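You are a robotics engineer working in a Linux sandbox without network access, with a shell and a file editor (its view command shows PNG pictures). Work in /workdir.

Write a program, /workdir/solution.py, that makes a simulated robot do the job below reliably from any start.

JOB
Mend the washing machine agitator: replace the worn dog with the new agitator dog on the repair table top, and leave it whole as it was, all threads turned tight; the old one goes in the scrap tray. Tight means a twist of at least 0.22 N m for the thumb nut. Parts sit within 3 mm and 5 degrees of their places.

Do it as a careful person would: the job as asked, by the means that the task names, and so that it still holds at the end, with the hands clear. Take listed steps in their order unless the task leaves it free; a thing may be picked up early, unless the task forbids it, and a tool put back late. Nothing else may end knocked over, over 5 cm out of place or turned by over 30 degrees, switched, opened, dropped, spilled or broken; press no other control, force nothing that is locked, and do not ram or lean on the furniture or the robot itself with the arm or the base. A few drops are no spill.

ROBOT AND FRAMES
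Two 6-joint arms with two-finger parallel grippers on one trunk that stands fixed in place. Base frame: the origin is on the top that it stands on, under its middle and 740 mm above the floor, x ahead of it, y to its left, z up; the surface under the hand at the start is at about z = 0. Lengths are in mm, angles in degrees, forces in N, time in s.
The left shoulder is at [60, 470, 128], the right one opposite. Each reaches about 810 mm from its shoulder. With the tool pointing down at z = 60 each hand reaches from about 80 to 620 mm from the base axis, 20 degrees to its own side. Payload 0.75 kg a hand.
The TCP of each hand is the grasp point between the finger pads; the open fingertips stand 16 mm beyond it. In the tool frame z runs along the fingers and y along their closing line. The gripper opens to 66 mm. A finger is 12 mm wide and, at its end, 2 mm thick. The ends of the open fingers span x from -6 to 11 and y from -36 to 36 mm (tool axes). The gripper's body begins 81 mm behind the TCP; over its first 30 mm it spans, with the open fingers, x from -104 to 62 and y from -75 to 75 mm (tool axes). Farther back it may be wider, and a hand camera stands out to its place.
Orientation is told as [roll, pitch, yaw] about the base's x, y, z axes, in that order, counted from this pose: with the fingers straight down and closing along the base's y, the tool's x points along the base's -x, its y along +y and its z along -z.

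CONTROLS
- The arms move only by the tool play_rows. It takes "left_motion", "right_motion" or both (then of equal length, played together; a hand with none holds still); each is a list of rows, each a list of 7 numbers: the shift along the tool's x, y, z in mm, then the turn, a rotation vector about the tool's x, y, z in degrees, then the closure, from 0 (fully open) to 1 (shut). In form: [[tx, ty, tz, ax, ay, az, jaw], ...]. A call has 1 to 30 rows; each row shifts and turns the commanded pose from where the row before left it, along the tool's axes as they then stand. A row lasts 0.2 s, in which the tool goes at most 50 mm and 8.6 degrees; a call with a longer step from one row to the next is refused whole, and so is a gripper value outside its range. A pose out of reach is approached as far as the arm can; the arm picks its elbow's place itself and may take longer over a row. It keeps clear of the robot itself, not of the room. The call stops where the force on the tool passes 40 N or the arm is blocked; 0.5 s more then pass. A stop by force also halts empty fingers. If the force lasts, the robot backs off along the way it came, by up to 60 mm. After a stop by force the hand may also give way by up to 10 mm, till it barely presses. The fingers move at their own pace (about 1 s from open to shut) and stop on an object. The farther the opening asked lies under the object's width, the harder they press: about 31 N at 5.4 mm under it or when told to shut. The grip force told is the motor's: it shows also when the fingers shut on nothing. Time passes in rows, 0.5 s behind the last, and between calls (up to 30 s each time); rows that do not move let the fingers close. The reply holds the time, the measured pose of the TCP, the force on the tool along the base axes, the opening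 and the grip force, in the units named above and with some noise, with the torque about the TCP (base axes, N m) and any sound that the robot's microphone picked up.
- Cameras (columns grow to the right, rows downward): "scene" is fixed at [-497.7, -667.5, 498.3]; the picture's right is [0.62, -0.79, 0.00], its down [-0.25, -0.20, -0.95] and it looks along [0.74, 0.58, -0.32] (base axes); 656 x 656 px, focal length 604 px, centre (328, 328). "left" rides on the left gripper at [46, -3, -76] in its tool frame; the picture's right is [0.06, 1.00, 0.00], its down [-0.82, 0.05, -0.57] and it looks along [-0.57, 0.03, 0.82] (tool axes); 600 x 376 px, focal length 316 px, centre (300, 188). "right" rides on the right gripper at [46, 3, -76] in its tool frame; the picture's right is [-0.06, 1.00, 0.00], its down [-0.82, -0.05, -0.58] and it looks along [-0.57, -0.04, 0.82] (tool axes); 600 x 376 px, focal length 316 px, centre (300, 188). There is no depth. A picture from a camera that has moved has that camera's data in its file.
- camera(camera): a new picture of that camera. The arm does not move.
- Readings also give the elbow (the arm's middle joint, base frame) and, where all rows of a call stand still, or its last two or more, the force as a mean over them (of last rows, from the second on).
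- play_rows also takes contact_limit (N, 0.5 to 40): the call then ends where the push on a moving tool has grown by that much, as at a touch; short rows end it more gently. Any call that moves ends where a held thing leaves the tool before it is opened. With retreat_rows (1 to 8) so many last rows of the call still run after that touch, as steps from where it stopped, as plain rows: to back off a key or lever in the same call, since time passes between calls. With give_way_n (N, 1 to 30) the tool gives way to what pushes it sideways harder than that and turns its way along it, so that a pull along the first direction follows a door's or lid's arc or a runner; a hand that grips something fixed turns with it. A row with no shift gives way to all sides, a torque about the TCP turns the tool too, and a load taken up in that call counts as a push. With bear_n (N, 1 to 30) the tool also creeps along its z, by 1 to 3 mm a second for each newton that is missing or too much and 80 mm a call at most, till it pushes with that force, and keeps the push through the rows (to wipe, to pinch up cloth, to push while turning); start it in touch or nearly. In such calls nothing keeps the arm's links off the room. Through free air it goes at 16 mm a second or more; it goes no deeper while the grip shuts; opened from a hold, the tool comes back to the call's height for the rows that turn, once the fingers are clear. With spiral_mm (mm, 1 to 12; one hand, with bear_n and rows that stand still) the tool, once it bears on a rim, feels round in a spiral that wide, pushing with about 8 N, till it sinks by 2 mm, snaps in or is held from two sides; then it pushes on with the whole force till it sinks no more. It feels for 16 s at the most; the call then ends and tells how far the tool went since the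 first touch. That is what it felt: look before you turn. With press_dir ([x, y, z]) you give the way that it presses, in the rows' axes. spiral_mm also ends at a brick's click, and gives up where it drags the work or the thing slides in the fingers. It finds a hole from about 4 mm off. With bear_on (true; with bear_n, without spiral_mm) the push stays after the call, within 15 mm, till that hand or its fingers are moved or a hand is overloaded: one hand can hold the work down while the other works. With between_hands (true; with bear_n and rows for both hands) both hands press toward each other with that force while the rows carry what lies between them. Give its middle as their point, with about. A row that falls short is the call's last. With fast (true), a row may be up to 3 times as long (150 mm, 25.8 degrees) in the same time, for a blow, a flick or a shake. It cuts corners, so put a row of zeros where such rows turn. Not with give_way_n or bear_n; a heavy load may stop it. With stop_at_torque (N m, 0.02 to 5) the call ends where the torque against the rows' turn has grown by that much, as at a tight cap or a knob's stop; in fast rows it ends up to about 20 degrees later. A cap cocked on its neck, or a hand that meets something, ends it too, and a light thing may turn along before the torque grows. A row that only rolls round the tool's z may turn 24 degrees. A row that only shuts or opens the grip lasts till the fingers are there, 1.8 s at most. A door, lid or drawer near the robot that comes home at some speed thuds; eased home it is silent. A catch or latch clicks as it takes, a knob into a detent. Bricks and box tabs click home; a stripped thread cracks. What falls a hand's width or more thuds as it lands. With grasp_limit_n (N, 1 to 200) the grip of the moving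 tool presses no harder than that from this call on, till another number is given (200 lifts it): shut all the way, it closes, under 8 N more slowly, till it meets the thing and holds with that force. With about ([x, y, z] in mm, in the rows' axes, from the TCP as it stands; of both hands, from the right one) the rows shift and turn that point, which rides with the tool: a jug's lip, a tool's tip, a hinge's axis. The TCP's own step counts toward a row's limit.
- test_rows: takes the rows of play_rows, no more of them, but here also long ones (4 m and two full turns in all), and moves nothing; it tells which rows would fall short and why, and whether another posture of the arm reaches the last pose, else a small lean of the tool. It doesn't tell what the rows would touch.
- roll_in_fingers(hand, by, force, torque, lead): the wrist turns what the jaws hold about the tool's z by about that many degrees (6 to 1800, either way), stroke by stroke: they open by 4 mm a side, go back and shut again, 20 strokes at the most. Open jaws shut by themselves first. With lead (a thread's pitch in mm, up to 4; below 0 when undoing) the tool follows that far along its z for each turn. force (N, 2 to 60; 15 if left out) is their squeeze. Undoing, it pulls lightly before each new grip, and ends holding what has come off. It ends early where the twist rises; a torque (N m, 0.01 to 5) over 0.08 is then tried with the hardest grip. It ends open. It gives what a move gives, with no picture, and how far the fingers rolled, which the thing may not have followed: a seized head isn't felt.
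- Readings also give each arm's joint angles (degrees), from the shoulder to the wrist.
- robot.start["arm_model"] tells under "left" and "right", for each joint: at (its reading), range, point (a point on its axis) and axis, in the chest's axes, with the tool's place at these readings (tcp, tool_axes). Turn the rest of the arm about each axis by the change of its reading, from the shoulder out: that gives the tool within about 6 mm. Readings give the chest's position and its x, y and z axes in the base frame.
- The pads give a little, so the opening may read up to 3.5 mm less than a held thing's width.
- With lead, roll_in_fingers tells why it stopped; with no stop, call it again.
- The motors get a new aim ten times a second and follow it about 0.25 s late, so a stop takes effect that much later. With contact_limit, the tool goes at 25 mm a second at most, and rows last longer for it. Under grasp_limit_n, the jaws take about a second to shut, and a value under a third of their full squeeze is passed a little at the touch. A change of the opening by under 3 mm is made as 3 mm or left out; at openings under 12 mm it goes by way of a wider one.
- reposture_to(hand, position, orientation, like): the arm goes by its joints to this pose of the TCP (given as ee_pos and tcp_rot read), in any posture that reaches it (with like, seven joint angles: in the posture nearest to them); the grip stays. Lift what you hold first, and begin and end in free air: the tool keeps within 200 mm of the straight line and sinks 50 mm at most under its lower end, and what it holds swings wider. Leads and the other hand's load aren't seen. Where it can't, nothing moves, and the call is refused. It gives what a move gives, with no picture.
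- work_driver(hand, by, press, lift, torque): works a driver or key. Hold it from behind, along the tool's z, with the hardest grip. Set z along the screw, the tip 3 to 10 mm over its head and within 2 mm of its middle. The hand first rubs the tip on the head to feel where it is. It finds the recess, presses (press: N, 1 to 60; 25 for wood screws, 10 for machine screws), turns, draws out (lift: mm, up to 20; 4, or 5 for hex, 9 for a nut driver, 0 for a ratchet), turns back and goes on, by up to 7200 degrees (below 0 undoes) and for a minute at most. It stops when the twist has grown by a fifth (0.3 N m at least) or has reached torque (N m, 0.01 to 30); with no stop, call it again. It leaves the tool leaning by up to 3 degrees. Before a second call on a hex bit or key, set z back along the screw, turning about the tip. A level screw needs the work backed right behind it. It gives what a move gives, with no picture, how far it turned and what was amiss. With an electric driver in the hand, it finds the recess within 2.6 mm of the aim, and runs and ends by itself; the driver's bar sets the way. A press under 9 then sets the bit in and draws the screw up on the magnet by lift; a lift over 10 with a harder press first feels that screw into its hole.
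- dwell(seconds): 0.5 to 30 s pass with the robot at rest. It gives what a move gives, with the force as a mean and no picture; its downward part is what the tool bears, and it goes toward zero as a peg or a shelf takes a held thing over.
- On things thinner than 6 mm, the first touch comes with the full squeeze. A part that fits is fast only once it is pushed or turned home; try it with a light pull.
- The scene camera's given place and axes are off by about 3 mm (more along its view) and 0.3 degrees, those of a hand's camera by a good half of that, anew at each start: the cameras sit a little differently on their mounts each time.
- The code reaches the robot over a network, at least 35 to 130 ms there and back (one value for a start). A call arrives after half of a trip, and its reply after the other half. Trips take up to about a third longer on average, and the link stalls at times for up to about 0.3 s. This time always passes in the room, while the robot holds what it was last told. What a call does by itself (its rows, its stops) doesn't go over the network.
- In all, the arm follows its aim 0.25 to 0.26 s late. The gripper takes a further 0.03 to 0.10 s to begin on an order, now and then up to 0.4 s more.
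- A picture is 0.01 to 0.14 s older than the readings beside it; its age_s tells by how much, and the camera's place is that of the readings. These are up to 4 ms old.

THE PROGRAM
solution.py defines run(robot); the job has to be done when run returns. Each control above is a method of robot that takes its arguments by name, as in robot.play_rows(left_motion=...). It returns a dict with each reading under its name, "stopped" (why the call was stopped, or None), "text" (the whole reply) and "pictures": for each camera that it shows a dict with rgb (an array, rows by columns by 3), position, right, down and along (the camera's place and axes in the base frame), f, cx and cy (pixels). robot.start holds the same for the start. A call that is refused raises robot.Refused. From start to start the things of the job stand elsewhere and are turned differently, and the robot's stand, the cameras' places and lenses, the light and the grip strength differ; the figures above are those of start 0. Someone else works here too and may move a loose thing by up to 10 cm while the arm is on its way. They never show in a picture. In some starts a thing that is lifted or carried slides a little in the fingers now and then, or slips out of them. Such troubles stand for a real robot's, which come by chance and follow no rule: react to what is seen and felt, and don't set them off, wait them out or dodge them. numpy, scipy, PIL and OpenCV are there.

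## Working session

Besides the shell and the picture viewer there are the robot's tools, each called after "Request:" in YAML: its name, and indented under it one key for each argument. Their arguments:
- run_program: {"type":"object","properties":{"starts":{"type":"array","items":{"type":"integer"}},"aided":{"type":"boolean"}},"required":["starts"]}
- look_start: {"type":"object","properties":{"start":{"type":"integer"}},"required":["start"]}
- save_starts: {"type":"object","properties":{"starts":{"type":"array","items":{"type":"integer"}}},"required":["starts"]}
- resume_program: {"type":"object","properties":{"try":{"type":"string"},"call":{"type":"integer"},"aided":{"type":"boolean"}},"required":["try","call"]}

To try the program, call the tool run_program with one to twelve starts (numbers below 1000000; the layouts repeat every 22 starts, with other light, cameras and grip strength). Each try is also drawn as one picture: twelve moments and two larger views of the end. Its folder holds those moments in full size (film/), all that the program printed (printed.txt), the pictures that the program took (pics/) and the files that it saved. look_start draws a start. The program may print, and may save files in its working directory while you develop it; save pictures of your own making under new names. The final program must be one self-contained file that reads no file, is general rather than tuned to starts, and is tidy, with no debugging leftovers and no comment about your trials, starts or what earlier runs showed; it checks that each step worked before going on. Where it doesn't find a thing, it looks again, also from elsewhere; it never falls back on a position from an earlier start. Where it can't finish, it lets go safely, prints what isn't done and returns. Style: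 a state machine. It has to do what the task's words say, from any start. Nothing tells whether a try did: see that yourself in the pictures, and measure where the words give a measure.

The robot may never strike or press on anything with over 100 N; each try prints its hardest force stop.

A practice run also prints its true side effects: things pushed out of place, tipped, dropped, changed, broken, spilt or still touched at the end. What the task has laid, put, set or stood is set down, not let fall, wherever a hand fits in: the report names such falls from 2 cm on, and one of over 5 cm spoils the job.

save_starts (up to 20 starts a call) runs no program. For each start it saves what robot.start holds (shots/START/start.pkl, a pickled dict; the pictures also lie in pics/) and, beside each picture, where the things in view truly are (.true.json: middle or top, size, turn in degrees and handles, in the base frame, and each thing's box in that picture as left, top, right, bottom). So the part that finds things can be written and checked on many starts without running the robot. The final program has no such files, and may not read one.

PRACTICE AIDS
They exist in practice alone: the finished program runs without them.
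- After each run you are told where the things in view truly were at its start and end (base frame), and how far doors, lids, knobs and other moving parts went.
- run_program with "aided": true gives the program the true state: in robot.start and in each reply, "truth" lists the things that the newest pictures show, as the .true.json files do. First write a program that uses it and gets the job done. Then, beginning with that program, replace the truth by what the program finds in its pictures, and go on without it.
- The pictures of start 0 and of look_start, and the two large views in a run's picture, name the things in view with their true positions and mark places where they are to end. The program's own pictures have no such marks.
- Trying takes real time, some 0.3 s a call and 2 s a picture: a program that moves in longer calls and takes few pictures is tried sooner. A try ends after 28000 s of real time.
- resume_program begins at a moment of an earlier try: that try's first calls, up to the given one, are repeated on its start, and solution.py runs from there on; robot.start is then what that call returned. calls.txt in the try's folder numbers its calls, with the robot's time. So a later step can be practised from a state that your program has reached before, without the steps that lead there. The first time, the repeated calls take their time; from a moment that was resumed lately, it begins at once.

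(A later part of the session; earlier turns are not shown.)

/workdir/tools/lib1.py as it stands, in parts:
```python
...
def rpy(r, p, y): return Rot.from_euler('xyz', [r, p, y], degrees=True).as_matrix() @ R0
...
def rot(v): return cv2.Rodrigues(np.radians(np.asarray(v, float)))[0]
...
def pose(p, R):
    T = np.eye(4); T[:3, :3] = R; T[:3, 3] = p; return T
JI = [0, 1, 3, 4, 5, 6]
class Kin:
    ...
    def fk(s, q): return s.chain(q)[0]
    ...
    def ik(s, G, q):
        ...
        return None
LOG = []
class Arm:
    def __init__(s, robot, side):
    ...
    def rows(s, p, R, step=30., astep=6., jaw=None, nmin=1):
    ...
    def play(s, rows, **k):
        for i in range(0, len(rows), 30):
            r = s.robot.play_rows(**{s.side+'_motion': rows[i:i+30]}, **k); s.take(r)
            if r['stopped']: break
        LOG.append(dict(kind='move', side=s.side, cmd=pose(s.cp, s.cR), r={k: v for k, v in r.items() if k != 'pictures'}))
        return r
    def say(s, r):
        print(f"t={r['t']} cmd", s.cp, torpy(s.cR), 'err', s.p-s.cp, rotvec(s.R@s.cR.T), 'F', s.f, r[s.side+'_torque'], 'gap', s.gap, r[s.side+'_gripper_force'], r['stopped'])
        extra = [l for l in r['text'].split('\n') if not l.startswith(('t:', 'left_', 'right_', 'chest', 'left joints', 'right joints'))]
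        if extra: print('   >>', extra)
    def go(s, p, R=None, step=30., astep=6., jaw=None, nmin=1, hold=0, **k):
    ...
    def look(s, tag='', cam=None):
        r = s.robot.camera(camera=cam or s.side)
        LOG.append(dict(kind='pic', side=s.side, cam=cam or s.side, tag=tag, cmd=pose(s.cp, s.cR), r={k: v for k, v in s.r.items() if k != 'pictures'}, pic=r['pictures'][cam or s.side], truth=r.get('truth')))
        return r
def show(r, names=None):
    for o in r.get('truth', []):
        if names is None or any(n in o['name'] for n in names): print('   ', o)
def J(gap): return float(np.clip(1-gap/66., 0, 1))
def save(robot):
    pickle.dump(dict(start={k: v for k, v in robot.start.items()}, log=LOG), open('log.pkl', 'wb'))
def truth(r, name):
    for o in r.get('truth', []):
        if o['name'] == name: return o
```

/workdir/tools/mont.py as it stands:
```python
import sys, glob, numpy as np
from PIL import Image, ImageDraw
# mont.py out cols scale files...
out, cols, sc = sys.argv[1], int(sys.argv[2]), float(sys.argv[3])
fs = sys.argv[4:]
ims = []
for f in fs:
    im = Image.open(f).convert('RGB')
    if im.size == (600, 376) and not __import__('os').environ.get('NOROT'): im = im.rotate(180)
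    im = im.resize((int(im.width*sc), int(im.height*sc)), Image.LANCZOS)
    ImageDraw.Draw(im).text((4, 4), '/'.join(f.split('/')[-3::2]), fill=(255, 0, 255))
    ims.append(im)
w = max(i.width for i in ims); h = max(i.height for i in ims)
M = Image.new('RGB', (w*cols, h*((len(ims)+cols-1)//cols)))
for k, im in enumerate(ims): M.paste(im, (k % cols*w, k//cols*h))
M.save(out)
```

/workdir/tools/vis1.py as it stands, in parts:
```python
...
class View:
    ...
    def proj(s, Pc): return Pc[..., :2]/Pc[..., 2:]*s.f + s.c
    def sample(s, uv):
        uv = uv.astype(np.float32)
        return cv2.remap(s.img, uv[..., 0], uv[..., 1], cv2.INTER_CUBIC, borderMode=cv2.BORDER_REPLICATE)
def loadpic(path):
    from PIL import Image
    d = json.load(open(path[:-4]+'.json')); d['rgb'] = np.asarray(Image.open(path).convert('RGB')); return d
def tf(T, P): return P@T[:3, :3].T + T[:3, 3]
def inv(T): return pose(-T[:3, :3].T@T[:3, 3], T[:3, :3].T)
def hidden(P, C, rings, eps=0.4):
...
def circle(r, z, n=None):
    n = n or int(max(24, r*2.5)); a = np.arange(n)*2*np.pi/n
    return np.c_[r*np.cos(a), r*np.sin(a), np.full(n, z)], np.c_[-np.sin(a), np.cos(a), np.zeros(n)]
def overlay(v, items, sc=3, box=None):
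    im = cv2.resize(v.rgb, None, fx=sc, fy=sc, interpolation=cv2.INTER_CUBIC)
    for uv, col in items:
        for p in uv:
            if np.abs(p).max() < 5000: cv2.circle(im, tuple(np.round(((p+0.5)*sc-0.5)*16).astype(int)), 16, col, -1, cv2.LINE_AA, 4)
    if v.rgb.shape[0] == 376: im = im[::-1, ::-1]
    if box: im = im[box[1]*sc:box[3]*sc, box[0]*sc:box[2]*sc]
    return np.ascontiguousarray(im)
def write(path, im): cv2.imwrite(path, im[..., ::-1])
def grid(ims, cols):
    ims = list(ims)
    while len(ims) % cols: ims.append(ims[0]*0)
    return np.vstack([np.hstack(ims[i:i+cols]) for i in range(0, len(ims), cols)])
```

View /workdir/tmp/a.png

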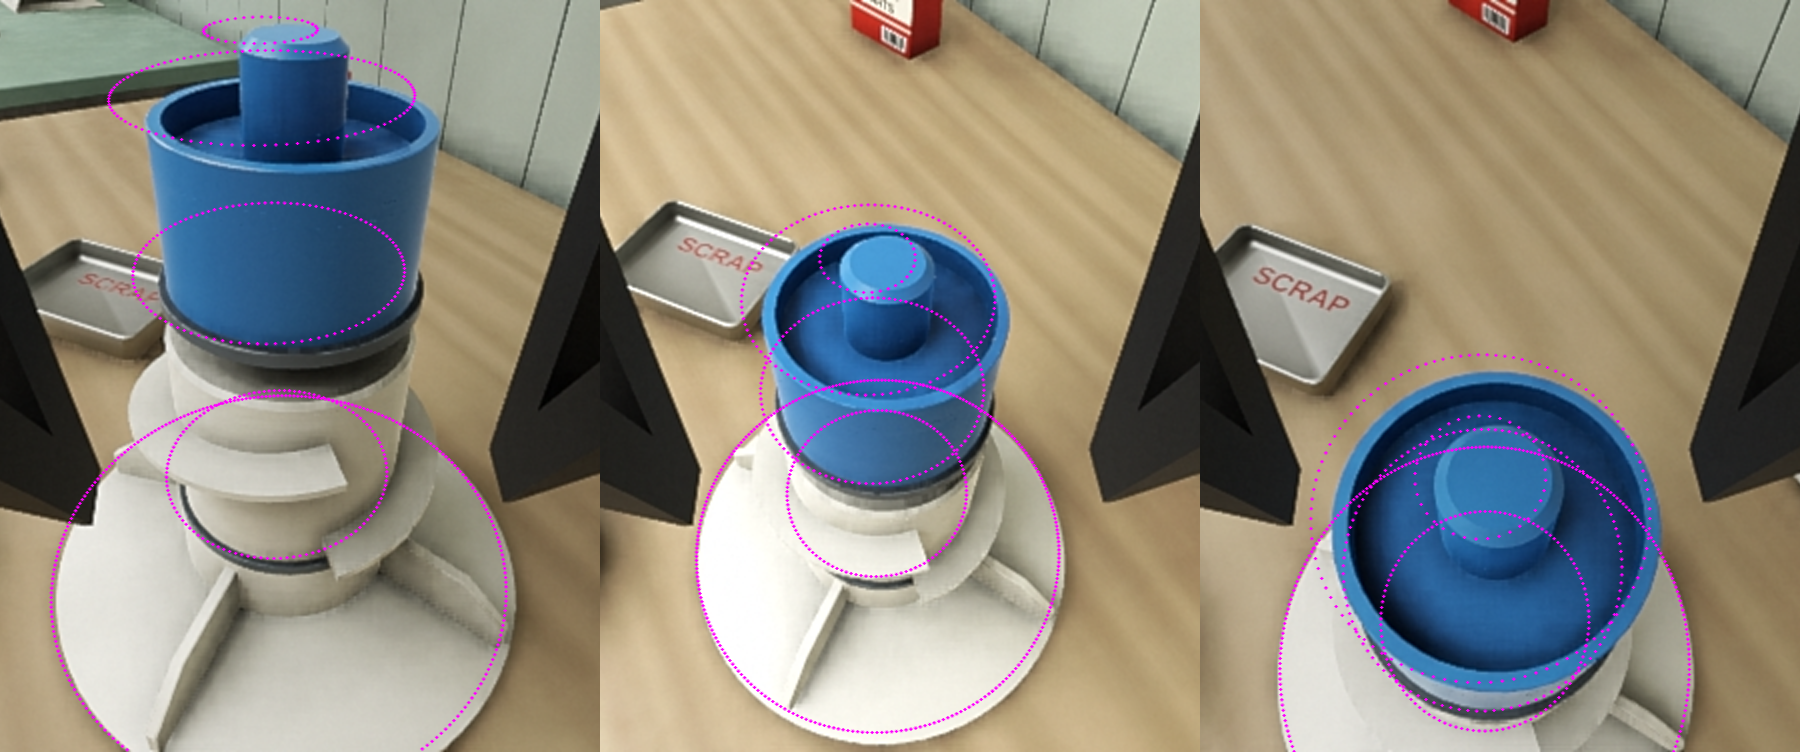

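View /workdir/tmp/b.png

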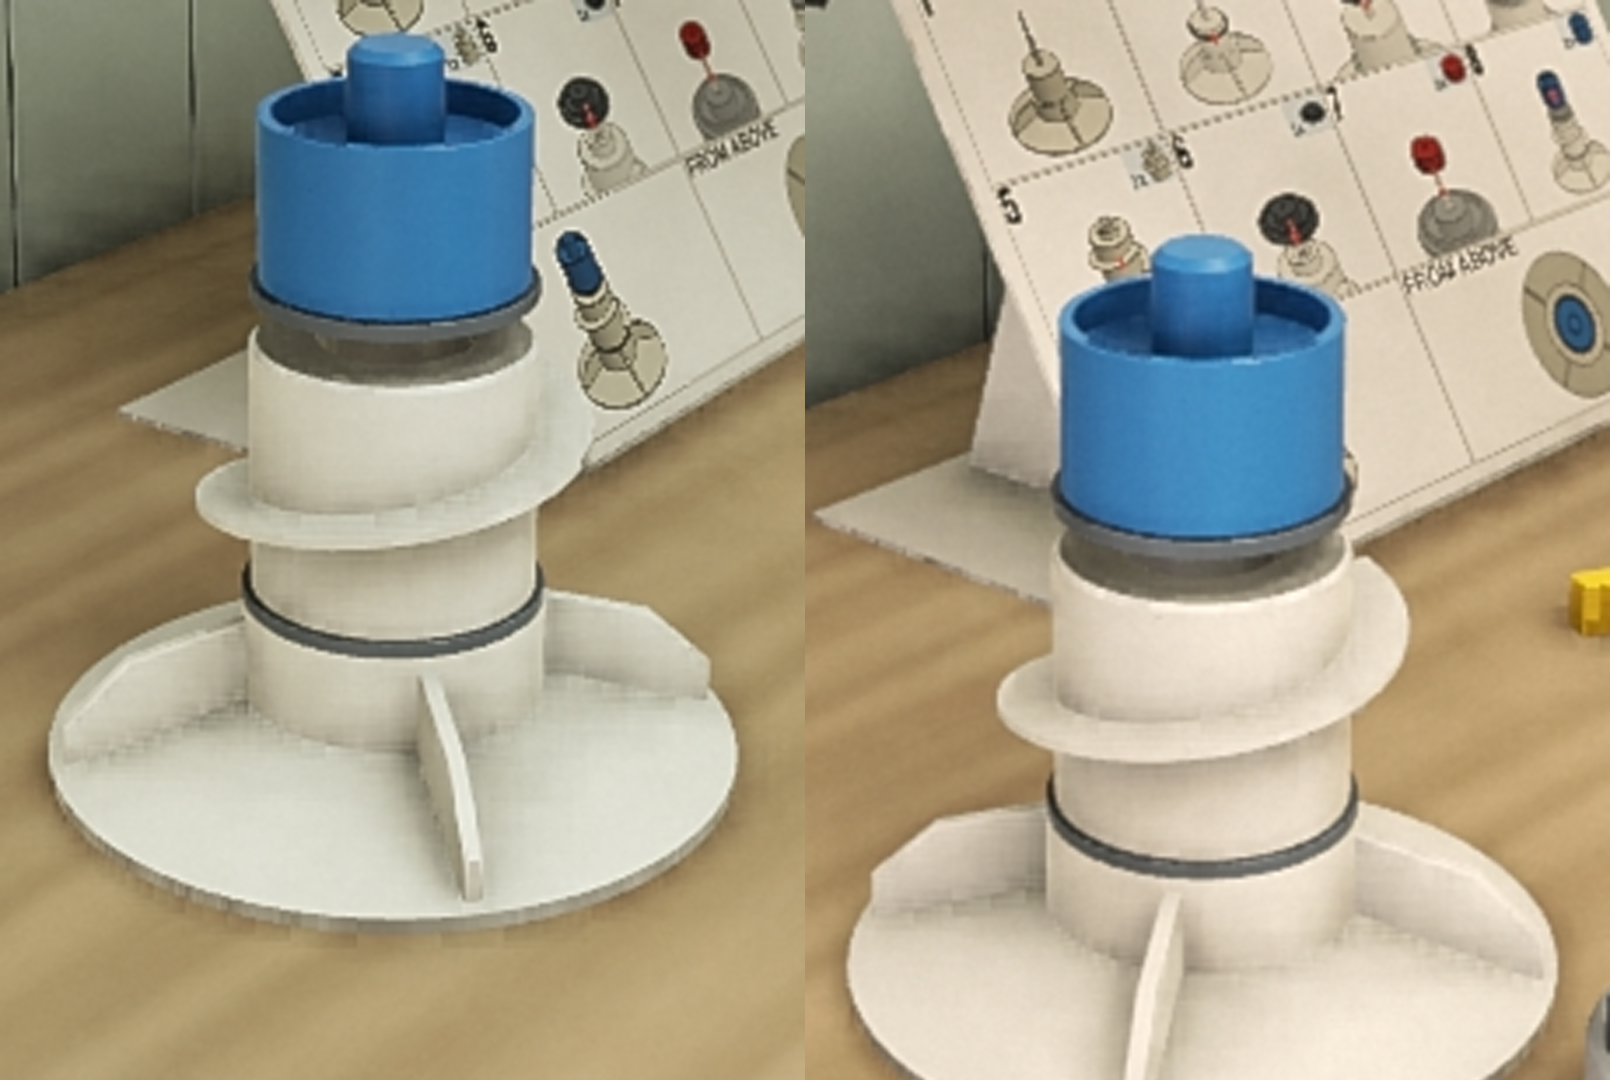

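```bash
cd /workdir; cat > tools/fit1.py <<'EOF'
from vis1 import *
from scipy.optimize import least_squares
def finger_mask(v):
    g = cv2.GaussianBlur(v.rgb, (0, 0), 1).astype(int)
    m = ((g.max(2) < 62) & (g.max(2)-g.min(2) < 22)).astype('uint8')
    m = cv2.morphologyEx(m, cv2.MORPH_OPEN, np.ones((7, 7)))
    n, lab = cv2.connectedComponents(m)
    keep = set(lab[-1]) | set(lab[:, 0]) | set(lab[:, -1]); keep.discard(0)
    return cv2.dilate(np.isin(lab, list(keep)).astype('uint8'), np.ones((9, 9)))
def samples(circles, rings, C):
    """circles: (r,z,pol,mode) ; returns angle, id"""
    A, I = [], []
    for i, (r, z, pol, mode) in enumerate(circles):
        P, _ = circle(r, z); a = np.arctan2(P[:, 1], P[:, 0])
        face = (P[:, :2]*(C[:2]-P[:, :2])).sum(1) > 0
        ok = ~hidden(P, C, rings)
        if mode == 'far': ok &= ~face
        if mode == 'near': ok &= face
        A.append(a[ok]); I.append(np.full(ok.sum(), i))
    return np.concatenate(A), np.concatenate(I)
def pts(G, a, i): return np.c_[G[i, 0]*np.cos(a), G[i, 0]*np.sin(a), G[i, 1]]
def measure(v, Tco, circles, rings, w, thr=2.5):
    G = np.array([c[:2] for c in circles], float); pol = np.array([c[2] for c in circles])
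    a, i = samples(circles, rings, inv(Tco)[:3, 3])
    uv = v.proj(tf(Tco, pts(G, a, i))); t = v.proj(tf(Tco, pts(G, a+0.01, i)))-uv
    t /= np.linalg.norm(t, axis=1)[:, None]; n = np.c_[t[:, 1], -t[:, 0]]
    o = v.proj(tf(Tco, pts(G+[0.5, 0], a, i)))-uv; n *= np.sign((n*o).sum(1))[:, None]
    H, W = v.rgb.shape[:2]
    ok = (uv[:, 0] > 4) & (uv[:, 0] < W-5) & (uv[:, 1] > 4) & (uv[:, 1] < H-5)
    if not hasattr(v, 'fm'): v.fm = finger_mask(v)
    ok[ok] &= v.fm[uv[ok, 1].astype(int), uv[ok, 0].astype(int)] == 0
    a, i, uv, n, t = a[ok], i[ok], uv[ok], n[ok], t[ok]
    s = np.arange(-w-1.5, w+1.51, 0.5)
    prof = sum(v.sample(uv[:, None]+n[:, None]*s[None, :, None]+k*t[:, None]) for k in (-1, 0, 1))/3
    g = prof[:, 2:]-prof[:, :-2]; s = s[1:-1]
    mag = np.linalg.norm(g, axis=2)/np.sqrt(3)
    p = pol[i][:, None]; chroma = -(g[..., 2]-g[..., 0]); lum = -g.mean(2)
    sc = np.where(p == 0, mag, np.where(np.abs(p) == 1, np.sign(p)*lum, np.sign(p)*chroma))
    pk = (sc[:, 1:-1] >= sc[:, :-2]) & (sc[:, 1:-1] > sc[:, 2:])
    val = np.where(pk, sc[:, 1:-1], 0)*np.exp(-0.5*(s[1:-1]/w)**2)
    k = val.argmax(1)+1; ar = np.arange(len(k))
    y0, y1, y2 = sc[ar, k-1], sc[ar, k], sc[ar, k+1]
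    d = s[k]+0.5*0.5*(y0-y2)/np.minimum(y0-2*y1+y2, -1e-6)
    ok = val.max(1) > thr
    return a[ok], i[ok], (uv+n*d[:, None])[ok], n[ok]
def move(Tco, x):
    R = rot([x[3], x[4], 0]); c = np.array([0, 0, 150.])
    return Tco@pose(x[:3]+c-R@c, R)
def fit(v, Tco, circles, rings, ws=(16, 12, 8, 5, 3, 2, 1.5)):
    G = np.array([c[:2] for c in circles], float)
    for w in ws:
        a, i, uv, n = measure(v, Tco, circles, rings, w)
        P = pts(G, a, i)
        f = lambda x: np.r_[((v.proj(tf(move(Tco, x), P))-uv)*n).sum(1), x*[.02, .02, .02, .1, .1]*w/4]
        r = least_squares(f, np.zeros(5), loss='cauchy', f_scale=max(0.3, w/6)); Tco = move(Tco, r.x)
    return Tco, (a, i, uv, n), r.fun[:-5]
def geometry(views, Ts, circles, rings, fixed, w=1.5):
    G0 = np.array([c[:2] for c in circles], float)
    M = [measure(v, T, circles, rings, w) for v, T in zip(views, Ts)]
    free = np.ones(G0.shape, bool)
    for f in fixed: free[f] = False
    nf = free.sum(); x = np.zeros(nf+5*len(views))
    def res(k, g, xp):
        G = G0.copy(); G[free] += g; a, i, uv, n = M[k]
        return ((views[k].proj(tf(move(Ts[k], xp), pts(G, a, i)))-uv)*n).sum(1)
    for it in range(8):
        H = np.eye(len(x))*0.05; b = -0.05*x; allr = []
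        for k in range(len(views)):
            idx = np.r_[np.arange(nf), nf+5*k+np.arange(5)]; y = x[idx]; r0 = res(k, y[:nf], y[nf:])
            Jm = np.array([(res(k, (y+e*1e-3)[:nf], (y+e*1e-3)[nf:])-r0)/1e-3 for e in np.eye(len(y))]).T
            wt = 1/(1+(r0/0.3)**2); H[np.ix_(idx, idx)] += Jm.T@(Jm*wt[:, None]); b[idx] -= Jm.T@(r0*wt); allr.append(r0)
        x += np.linalg.solve(H, b)
    G = G0.copy(); G[free] += x[:nf]
    ids = np.concatenate([m[1] for m in M]); allr = np.concatenate(allr)
    st = [(int((ids == i).sum()), float(np.median(np.abs(allr[ids == i]))) if (ids == i).any() else 0) for i in range(len(circles))]
    return [(g[0], g[1], *c[2:]) for g, c in zip(G, circles)], [move(T, x[nf+5*k:nf+5*k+5]) for k, T in enumerate(Ts)], st
def draw(v, Tco, circles, rings, sc=2, box=(150, 0, 450, 376)):
    G = np.array([c[:2] for c in circles], float); a, i = samples(circles, rings, inv(Tco)[:3, 3])
    return overlay(v, [(v.proj(tf(Tco, pts(G, a, i)))[::2], (255, 0, 255))], sc, box)
EOF
cat > tmp/q.py <<'EOF'
import sys; sys.path.insert(0,'tools')
from fit1 import *
rings=[(0,110,0,5),(0,48,0,60),(0,45,60,138),(0,62,75,125),(0,45,156,161),(0,42,161,202),(38,42,161,212),(0,15,161,231)]
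circles=[(110,5,2,'far'),(42,212,2,'far'),(42,161,2,'near'),(38,212,-1,'all'),(15,231,1,'all'),(110,5,1,'near')]
views=[View(loadpic(f'runs/005_start0/pics/{f}_right.png')) for f in ['002','004','006','009','011','013','016','018']]
Ts=[fit(v,inv(v.T)@pose([199,-99,0],np.eye(3)),circles[:3],rings)[0] for v in views]
for w in (5,4,3,2,1.5):
    circles,Ts,st=geometry(views,Ts,circles,rings,[(0,0),(0,1),(1,0)],w)
    print([tuple(np.round(c[:2],1).tolist()) for c in circles],st)
write('tmp/a.png',grid([draw(v,T,circles,rings,1.5 and 2) for v,T in zip(views[1:7],Ts[1:7])],3))
EOF
python3 tmp/q.py
```

```text
[(110.0, 5.0), (42.0, 210.8), (43.1, 159.9), (37.9, 211.3), (15.2, 229.4), (110.0, 3.2)] [(1060, 0.09210930729944383), (553, 0.1618029717854016), (259, 0.4862561668994798), (730, 0.08448871560256546), (276, 0.1324512274146991), (115, 0.056081989724302665)]
[(110.0, 5.0), (42.0, 210.6), (43.1, 159.9), (37.8, 211.6), (15.1, 229.6), (109.9, 3.2)] [(1055, 0.07562376752553746), (327, 0.19393969516217416), (0, 0), (700, 0.07386628825972823), (222, 0.10642237279656859), (118, 0.06302850041083297)]
[(110.0, 5.0), (42.0, 210.6), (43.1, 159.9), (37.7, 211.7), (15.1, 229.7), (109.9, 3.3)] [(1050, 0.07180496455967234), (257, 0.2708809179529023), (0, 0), (723, 0.07272626533181104), (234, 0.10177954847818244), (119, 0.0550147890781743)]
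[(110.0, 5.0), (42.0, 210.5), (43.1, 159.9), (37.7, 211.7), (15.1, 229.7), (109.9, 3.4)] [(1045, 0.06905311963907652), (238, 0.29295637793578766), (0, 0), (723, 0.07157230399525574), (239, 0.10451542640102962), (119, 0.057057509497323286)]
[(110.0, 5.0), (42.0, 210.4), (43.1, 159.9), (37.7, 211.7), (15.1, 229.8), (109.9, 3.4)] [(1041, 0.06918107441251657), (223, 0.29848157835669153), (0, 0), (723, 0.07239876462715612), (240, 0.104021774717169), (119, 0.05454861928691164)]
```

View /workdir/tmp/a.png

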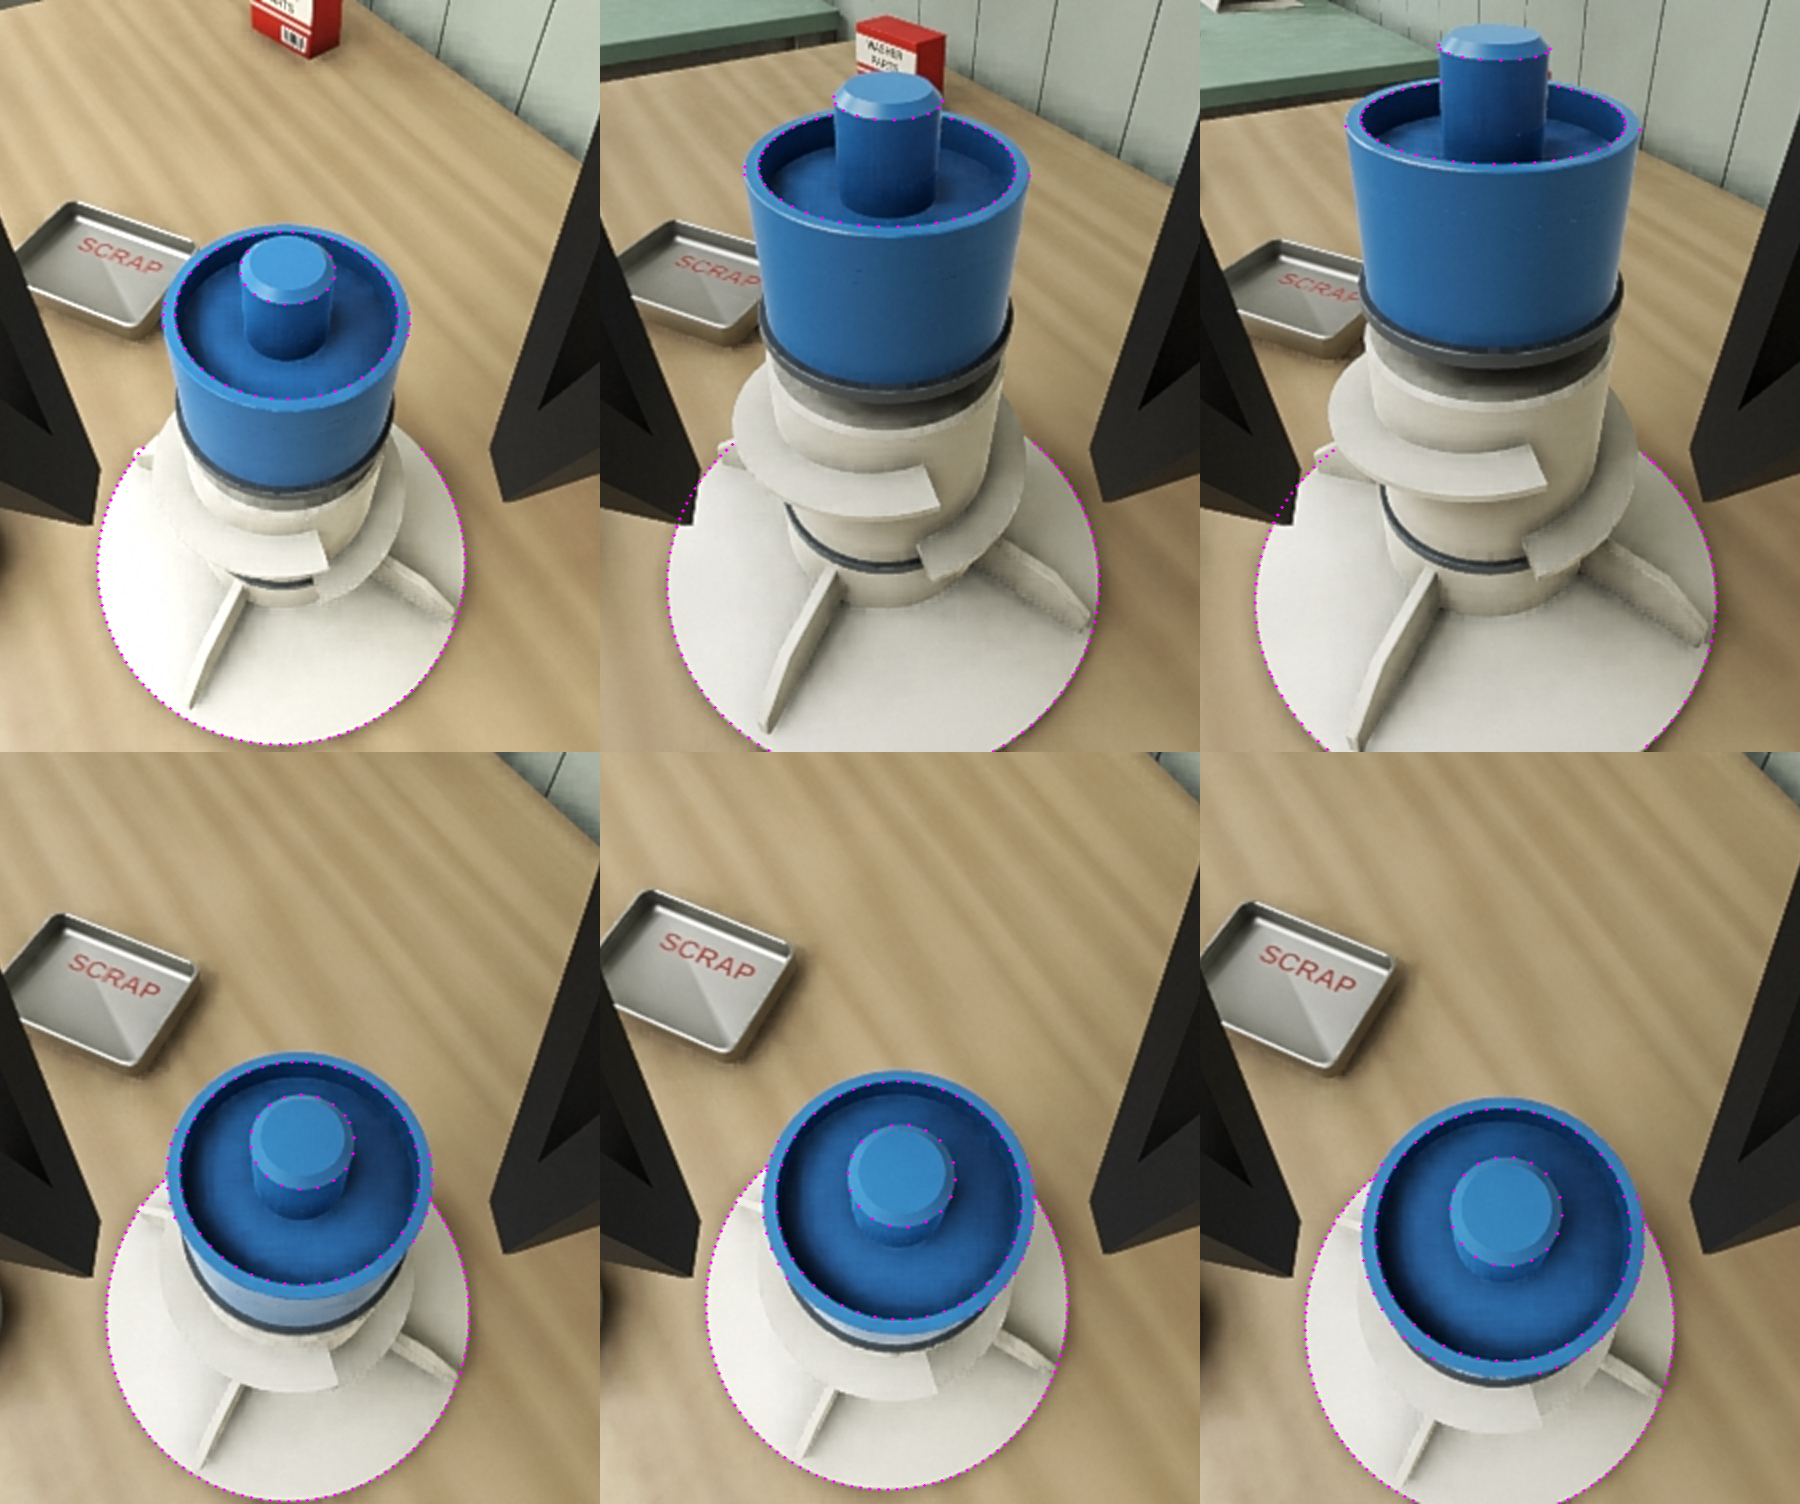

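```bash
cd /workdir; cat > tmp/q.py <<'EOF'
import sys; sys.path.insert(0,'tools')
from fit1 import *
rings=[(0,109,0,3),(0,47,0,60),(0,44,60,138),(0,62,75,125),(0,44,156,159),(0,41,161,202),(38.5,41,161,210.5),(0,14.5,161,229.5)]
circles=[(110,4,2,'far'),(42,211,2,'far'),(37.8,212,-1,'all'),(15,230.5,1,'all'),(12.3,234,0,'all')]
allv=[];allT=[];meta=[]
for s in (0,7,9,16):
    d=pickle.load(open(f'runs/006_start{s}/log.pkl','rb'))
    A=np.array(truth(d['start'],'agitator base')['centre']); A[2]=0
    for e in d['log']:
        if e['kind']!='pic': continue
        v=View(e['pic']); T0=inv(v.T)@pose(A,np.eye(3))
        try:
            T,M,res=fit(v,T0,circles[:2],rings,(30,24,16,12,8,5))
            T,M,res=fit(v,T,circles[:4],rings,(4,3,2,1.5))
        except Exception as ex: continue
        nb=((M[1]==0)&(np.abs(res)<0.4)).sum(); nc=((M[1]>0)&(np.abs(res)<0.4)).sum()
        if nb>60 and nc>80 and (np.abs(res)<0.4).mean()>0.8: allv.append(v); allT.append(T); meta.append((s,A,e))
print(len(allv),[sum(m[0]==s for m in meta) for s in (0,7,9,16)])
for w in (2,1.5,1.5):
    circles,allT,st=geometry(allv,allT,circles,rings,[(0,0),(0,1),(1,0)],w)
    print([tuple(np.round(c[:2],2).tolist()) for c in circles],np.round(st,2).tolist())
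out=[]
for v,T,(s,A,e) in zip(allv,allT,meta):
    M=measure(v,T,circles,rings,1.5)
    out.append(dict(s=s,A=A,Tco=T,Tread=v.T,r=e['r'],side=e['side'],M=M))
pickle.dump((circles,out),open('tmp/cal.pkl','wb'))
for o in out[::3]:
    W=o['Tread']@o['Tco']; side=o['side']
    print(o['s'],np.array(o['r'][side+'_joint angles'])[JI],'top err',tf(W,np.array([0,0,220.]))-o['A']-[0,0,220],'tilt',np.degrees(W[:2,2]))
EOF
python3 tmp/q.py
```

```text
28 [13, 7, 0, 8]
[(110.0, 4.0), (42.0, 209.75), (37.96, 210.08), (15.21, 228.22), (12.28, 231.75)] [[4019.0, 0.09], [1872.0, 0.1], [2555.0, 0.09], [985.0, 0.15], [783.0, 0.43]]
[(110.0, 4.0), (42.0, 209.69), (37.96, 210.0), (15.21, 228.15), (12.14, 231.33)] [[3987.0, 0.09], [1872.0, 0.1], [2556.0, 0.09], [1007.0, 0.13], [781.0, 0.25]]
[(110.0, 4.0), (42.0, 209.68), (37.96, 210.0), (15.21, 228.15), (12.09, 231.19)] [[3981.0, 0.08], [1871.0, 0.1], [2556.0, 0.09], [1005.0, 0.13], [774.0, 0.16]]
0 [ 76.3  -3.9  80.   -7.9 112.4  12.2] top err [ 5.67 -4.93 -1.2 ] tilt [1.2  0.47]
0 [ 59.1  -1.3  82.6   7.8 105.9 -43.3] top err [ 1.47 -1.91  0.42] tilt [1.31 0.75]
0 [ 76.7  -0.6  77.7  -9.6 112.   24.6] top err [ 5.79 -4.81 -0.6 ] tilt [1.17 0.35]
0 [ 61.9  -3.7  83.2   4.6 113.6 -26.6] top err [ 3.25 -3.26 -0.57] tilt [1.2  0.82]
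0 [ 75.4   4.4  75.2   0.9 118.7  24.9] top err [ 5.24 -6.24 -0.57] tilt [1.03 0.63]
7 [ 53.2  -8.   85.8  -9.8 112.5 -55. ] top err [3.27 2.31 3.85] tilt [-0.46 -1.08]
7 [ 61.3 -23.3  96.9   6.2 113.7  17.6] top err [6.54 2.17 3.42] tilt [-0.43 -1.04]
16 [ 59.4 -24.7  99.5   6.2 109.2 -36.8] top err [-3.25 -7.99  0.49] tilt [-0.4  1.4]
16 [ 76.4 -21.3  97.3  -8.9 109.1  -9.5] top err [-4.84 -7.84 -0.31] tilt [0.04 1.5 ]
16 [ 76.5  -9.1  97.4 -14.4 108.5 -37. ] top err [-4.45 -5.38 -2.2 ] tilt [0.06 1.51]
```

```bash
cd /workdir; python3 tools/mont.py tmp/a.png 3 1.0 $(ls runs/006_start9/pics/*_right.png | sed -n '2p;5p;9p') $(ls runs/006_start7/pics/*_left.png | sed -n '2p;5p;9p') $(ls runs/006_start16/pics/*_left.png | sed -n '2p;4p;5p')
```

```text
(no output)
```

View /workdir/tmp/a.png

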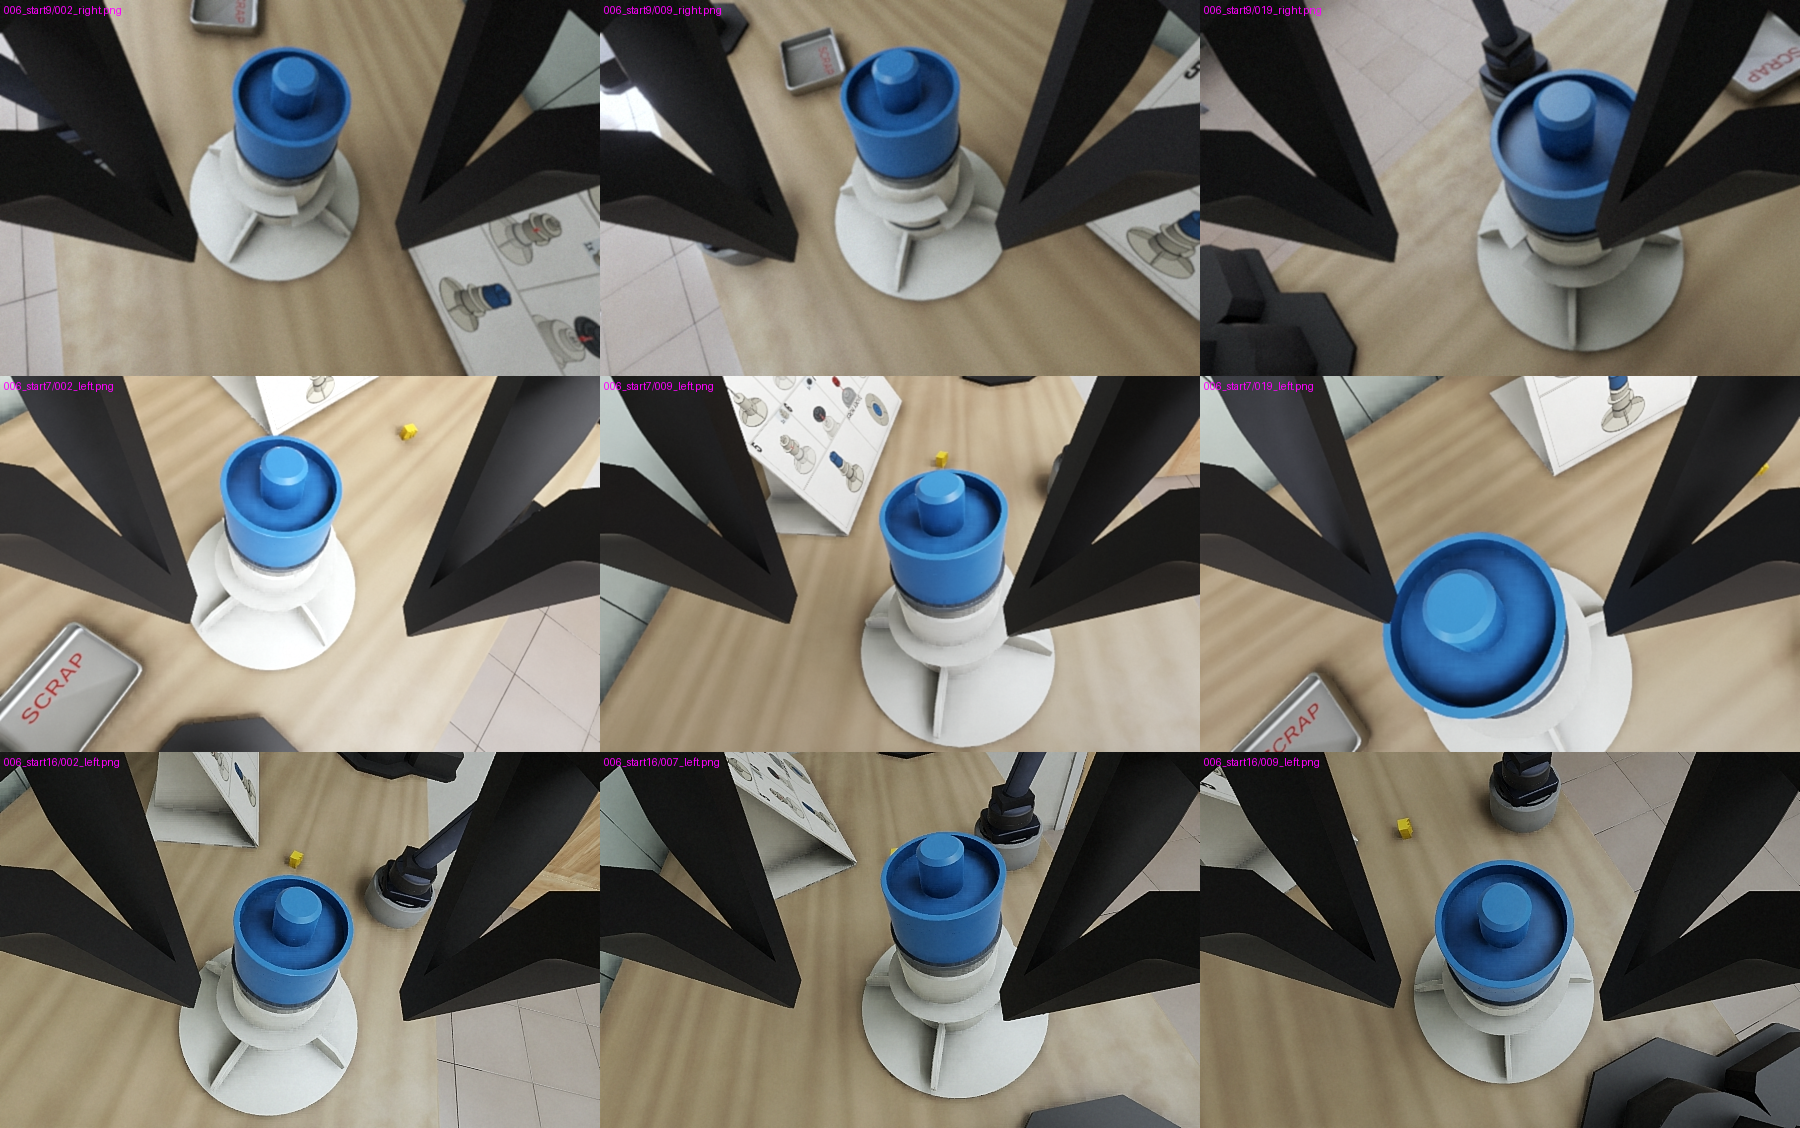

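```bash
cd /workdir; python3 - <<'EOF'
s=open('tools/fit1.py').read()
old=s[s.index("    p = pol[i][:, None]; chroma"):s.index("    k = val.argmax(1)+1")]
new='''    from scipy.ndimage import gaussian_filter1d
    gs = gaussian_filter1d(g, 2, axis=1)
    p = pol[i][:, None]; chroma = -(gs[..., 2]-gs[..., 0]); lum = -g.mean(2)
    sel = np.where(p == 0, mag, np.where(np.abs(p) == 1, np.sign(p)*lum, 2*np.sign(p)*chroma))
    sc = np.sqrt(lum**2+0.3*(mag**2-lum**2).clip(0))
    pk = (sc[:, 1:-1] >= sc[:, :-2]) & (sc[:, 1:-1] > sc[:, 2:])
    val = np.where(pk, np.minimum(sel, sc)[:, 1:-1], 0)*np.exp(-0.5*(s[1:-1]/w)**2)
'''
s=s.replace(old,new)
open('tools/fit1.py','w').write(s)
s=open('tools/lib1.py').read()
s=s.replace('''r['stopped'])
        extra''','''r['stopped'], file=OUT, flush=True)
        extra''').replace("print('   >>', extra)","print('   >>', extra, file=OUT, flush=True)").replace("print('   ', o)","print('   ', {k: v for k, v in o.items() if k != 'box'}, file=OUT, flush=True)").replace("LOG = []","LOG = []\nOUT = open('out.txt', 'w') if __name__ != 'lib1' else None")
open('tools/lib1.py','w').write(s)
EOF
cat > tools/e3.py <<'EOF'
def run(robot):
    A = np.array(truth(robot.start, 'agitator base')['centre']); A[2] = 0
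    side = 'left' if A[1] > 0 else 'right'
    a = Arm(robot, side)
    sh = np.array([60, 470 if side == 'left' else -470, 0])
    az = np.degrees(np.arctan2(*(A-sh)[1::-1]))
    rng = np.random.default_rng(1)
    n = 0
    for k in range(4000):
        yaw = az + rng.uniform(-100, 100); pit = rng.uniform(-25, 20); rol = rng.uniform(-15, 15)
        u = np.array([np.cos(np.radians(yaw)), np.sin(np.radians(yaw)), 0])
        p = A - u*rng.uniform(10, 140) + [rng.uniform(-20, 20), rng.uniform(-20, 20), rng.uniform(275, 330)]
        R = rpy(rol, pit, yaw)
        C = p + R@[46, 0, -76]; d = A+[0, 0, 120]-C
        if d@R@[-0.57, 0, 0.82]/np.linalg.norm(d) < np.cos(np.radians(14)): continue
        q = a.kin.ik(pose(p, R), a.q)
        if q is None or (q < a.kin.rng[:, 0]+6).any() or (q > a.kin.rng[:, 1]-6).any() or q[2] < 25 or q[0] > 73: continue
        q0 = a.kin.ik(pose(a.cp, a.cR), a.q); rows = []
        m = int(np.abs(q-q0).max()/6)+2
        for t in np.linspace(0, 1, m+1)[1:]:
            T = a.kin.fk(q0+(q-q0)*t); rows += a.rows(T[:3, 3], T[:3, :3], 45, 8.4)
        a.say(a.play(rows+[[0]*7]*2)); a.look(); n += 1
        if n >= 30: break
    save(robot)
EOF
cat tools/lib1.py tools/e3.py > solution.py
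```

```text
(no output)
```

Request:
run_program:
  starts: [0,7,15,10]
  aided: true

```text
start 0: the program ran to its end; ended at 111 s after 61 calls; force stops 0; side effects: none; picture: runs/008_start0/film.png
truly, at the start (base frame, mm): agitator base middle [199.0, -99.0, 105.0], turned -104.0 degrees; thrust ring middle [199.0, -99.0, 57.0], turned -104.0 degrees; agitator dog middle [39.0, -170.0, 11.0], turned 13.0 degrees; auger sleeve middle [199.0, -99.0, 108.0], turned -104.0 degrees; retainer plate middle [199.0, -99.0, 166.0], turned -104.0 degrees; softener cup middle [199.0, -99.0, 198.0], turned -104.0 degrees; scrap top [191.0, 164.0, 4.0], turned -56.0 degrees; leaflet middle [507.0, -301.0, 133.0], turned -91.0 degrees; washer parts box middle [530.0, 420.0, 40.0], turned -78.0 degrees
truly, at the end (base frame, mm): agitator base middle [199.0, -99.0, 105.0], turned -104.0 degrees; thrust ring middle [199.0, -99.0, 57.0], turned -104.0 degrees; agitator dog middle [39.0, -170.0, 11.0], turned 13.0 degrees; auger sleeve middle [199.0, -99.0, 108.0], turned -104.0 degrees; retainer plate middle [199.0, -99.0, 166.0], turned -104.0 degrees; softener cup middle [199.0, -99.0, 198.0], turned -104.0 degrees; scrap top [191.0, 164.0, 4.0], turned -56.0 degrees; leaflet middle [507.0, -301.0, 133.0], turned -91.0 degrees; washer parts box middle [530.0, 420.0, 40.0], turned -78.0 degrees

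start 7: the program ran to its end; ended at 126 s after 63 calls; force stops 0; side effects: none; picture: runs/008_start7/film.png
truly, at the start (base frame, mm): agitator base middle [203.0, 244.0, 105.0], turned -55.0 degrees; thrust ring middle [203.0, 244.0, 57.0], turned -55.0 degrees; agitator dog middle [212.0, -98.0, 11.0], turned 154.0 degrees; auger sleeve middle [203.0, 244.0, 108.0], turned -55.0 degrees; retainer plate middle [203.0, 244.0, 166.0], turned -55.0 degrees; softener cup middle [203.0, 244.0, 198.0], turned -55.0 degrees; scrap top [270.0, 486.0, 4.0], turned -80.0 degrees; scrap tray middle [270.0, 486.0, 11.0], turned -80.0 degrees; leaflet middle [429.0, -154.0, 133.0], turned -98.0 degrees
truly, at the end (base frame, mm): agitator base middle [203.0, 244.0, 105.0], turned -55.0 degrees; thrust ring middle [203.0, 244.0, 57.0], turned -55.0 degrees; agitator dog middle [212.0, -98.0, 11.0], turned 154.0 degrees; auger sleeve middle [203.0, 244.0, 108.0], turned -55.0 degrees; retainer plate middle [203.0, 244.0, 166.0], turned -55.0 degrees; softener cup middle [203.0, 244.0, 198.0], turned -55.0 degrees; scrap top [270.0, 486.0, 4.0], turned -80.0 degrees; scrap tray middle [270.0, 486.0, 11.0], turned -80.0 degrees; leaflet middle [429.0, -154.0, 133.0], turned -98.0 degrees

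start 15: the program ran to its end; ended at 118 s after 61 calls; force stops 0; side effects: none; picture: runs/008_start15/film.png
truly, at the start (base frame, mm): agitator base middle [216.0, -103.0, 105.0], turned -117.0 degrees; thrust ring middle [216.0, -103.0, 57.0], turned -117.0 degrees; agitator dog middle [240.0, -401.0, 11.0], turned 45.0 degrees; auger sleeve middle [216.0, -103.0, 108.0], turned -117.0 degrees; retainer plate middle [216.0, -103.0, 166.0], turned -117.0 degrees; softener cup middle [216.0, -103.0, 198.0], turned -117.0 degrees; scrap top [166.0, 227.0, 4.0], turned -113.0 degrees; leaflet middle [390.0, -488.0, 133.0], turned -95.0 degrees; washer parts box middle [530.0, 420.0, 40.0], turned -78.0 degrees; scrap tray middle [166.0, 227.0, 11.0], turned -113.0 degrees
truly, at the end (base frame, mm): agitator base middle [216.0, -103.0, 105.0], turned -117.0 degrees; thrust ring middle [216.0, -103.0, 57.0], turned -117.0 degrees; agitator dog middle [240.0, -401.0, 11.0], turned 45.0 degrees; auger sleeve middle [216.0, -103.0, 108.0], turned -117.0 degrees; retainer plate middle [216.0, -103.0, 166.0], turned -117.0 degrees; softener cup middle [216.0, -103.0, 198.0], turned -117.0 degrees; scrap top [166.0, 227.0, 4.0], turned -113.0 degrees; washer parts box middle [530.0, 420.0, 40.0], turned -78.0 degrees; scrap tray middle [166.0, 227.0, 11.0], turned -113.0 degrees

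start 10: the program ran to its end; ended at 121 s after 63 calls; force stops 0; side effects: none; picture: runs/008_start10/film.png
truly, at the start (base frame, mm): agitator base middle [204.0, 224.0, 105.0], turned -54.0 degrees; thrust ring middle [204.0, 224.0, 57.0], turned -54.0 degrees; agitator dog middle [171.0, -53.0, 11.0], turned -124.0 degrees; auger sleeve middle [204.0, 224.0, 108.0], turned -54.0 degrees; retainer plate middle [204.0, 224.0, 166.0], turned -54.0 degrees; softener cup middle [204.0, 224.0, 198.0], turned -54.0 degrees; scrap top [279.0, 531.0, 4.0], turned -90.0 degrees; scrap tray middle [279.0, 531.0, 11.0], turned -90.0 degrees
truly, at the end (base frame, mm): agitator base middle [204.0, 224.0, 105.0], turned -54.0 degrees; thrust ring middle [204.0, 224.0, 57.0], turned -54.0 degrees; agitator dog middle [171.0, -53.0, 11.0], turned -124.0 degrees; auger sleeve middle [204.0, 224.0, 108.0], turned -54.0 degrees; retainer plate middle [204.0, 224.0, 166.0], turned -54.0 degrees; softener cup middle [204.0, 224.0, 198.0], turned -54.0 degrees; scrap top [279.0, 531.0, 4.0], turned -90.0 degrees; scrap tray middle [279.0, 531.0, 11.0], turned -90.0 degrees; leaflet middle [498.0, -25.0, 133.0], turned -88.0 degrees
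```

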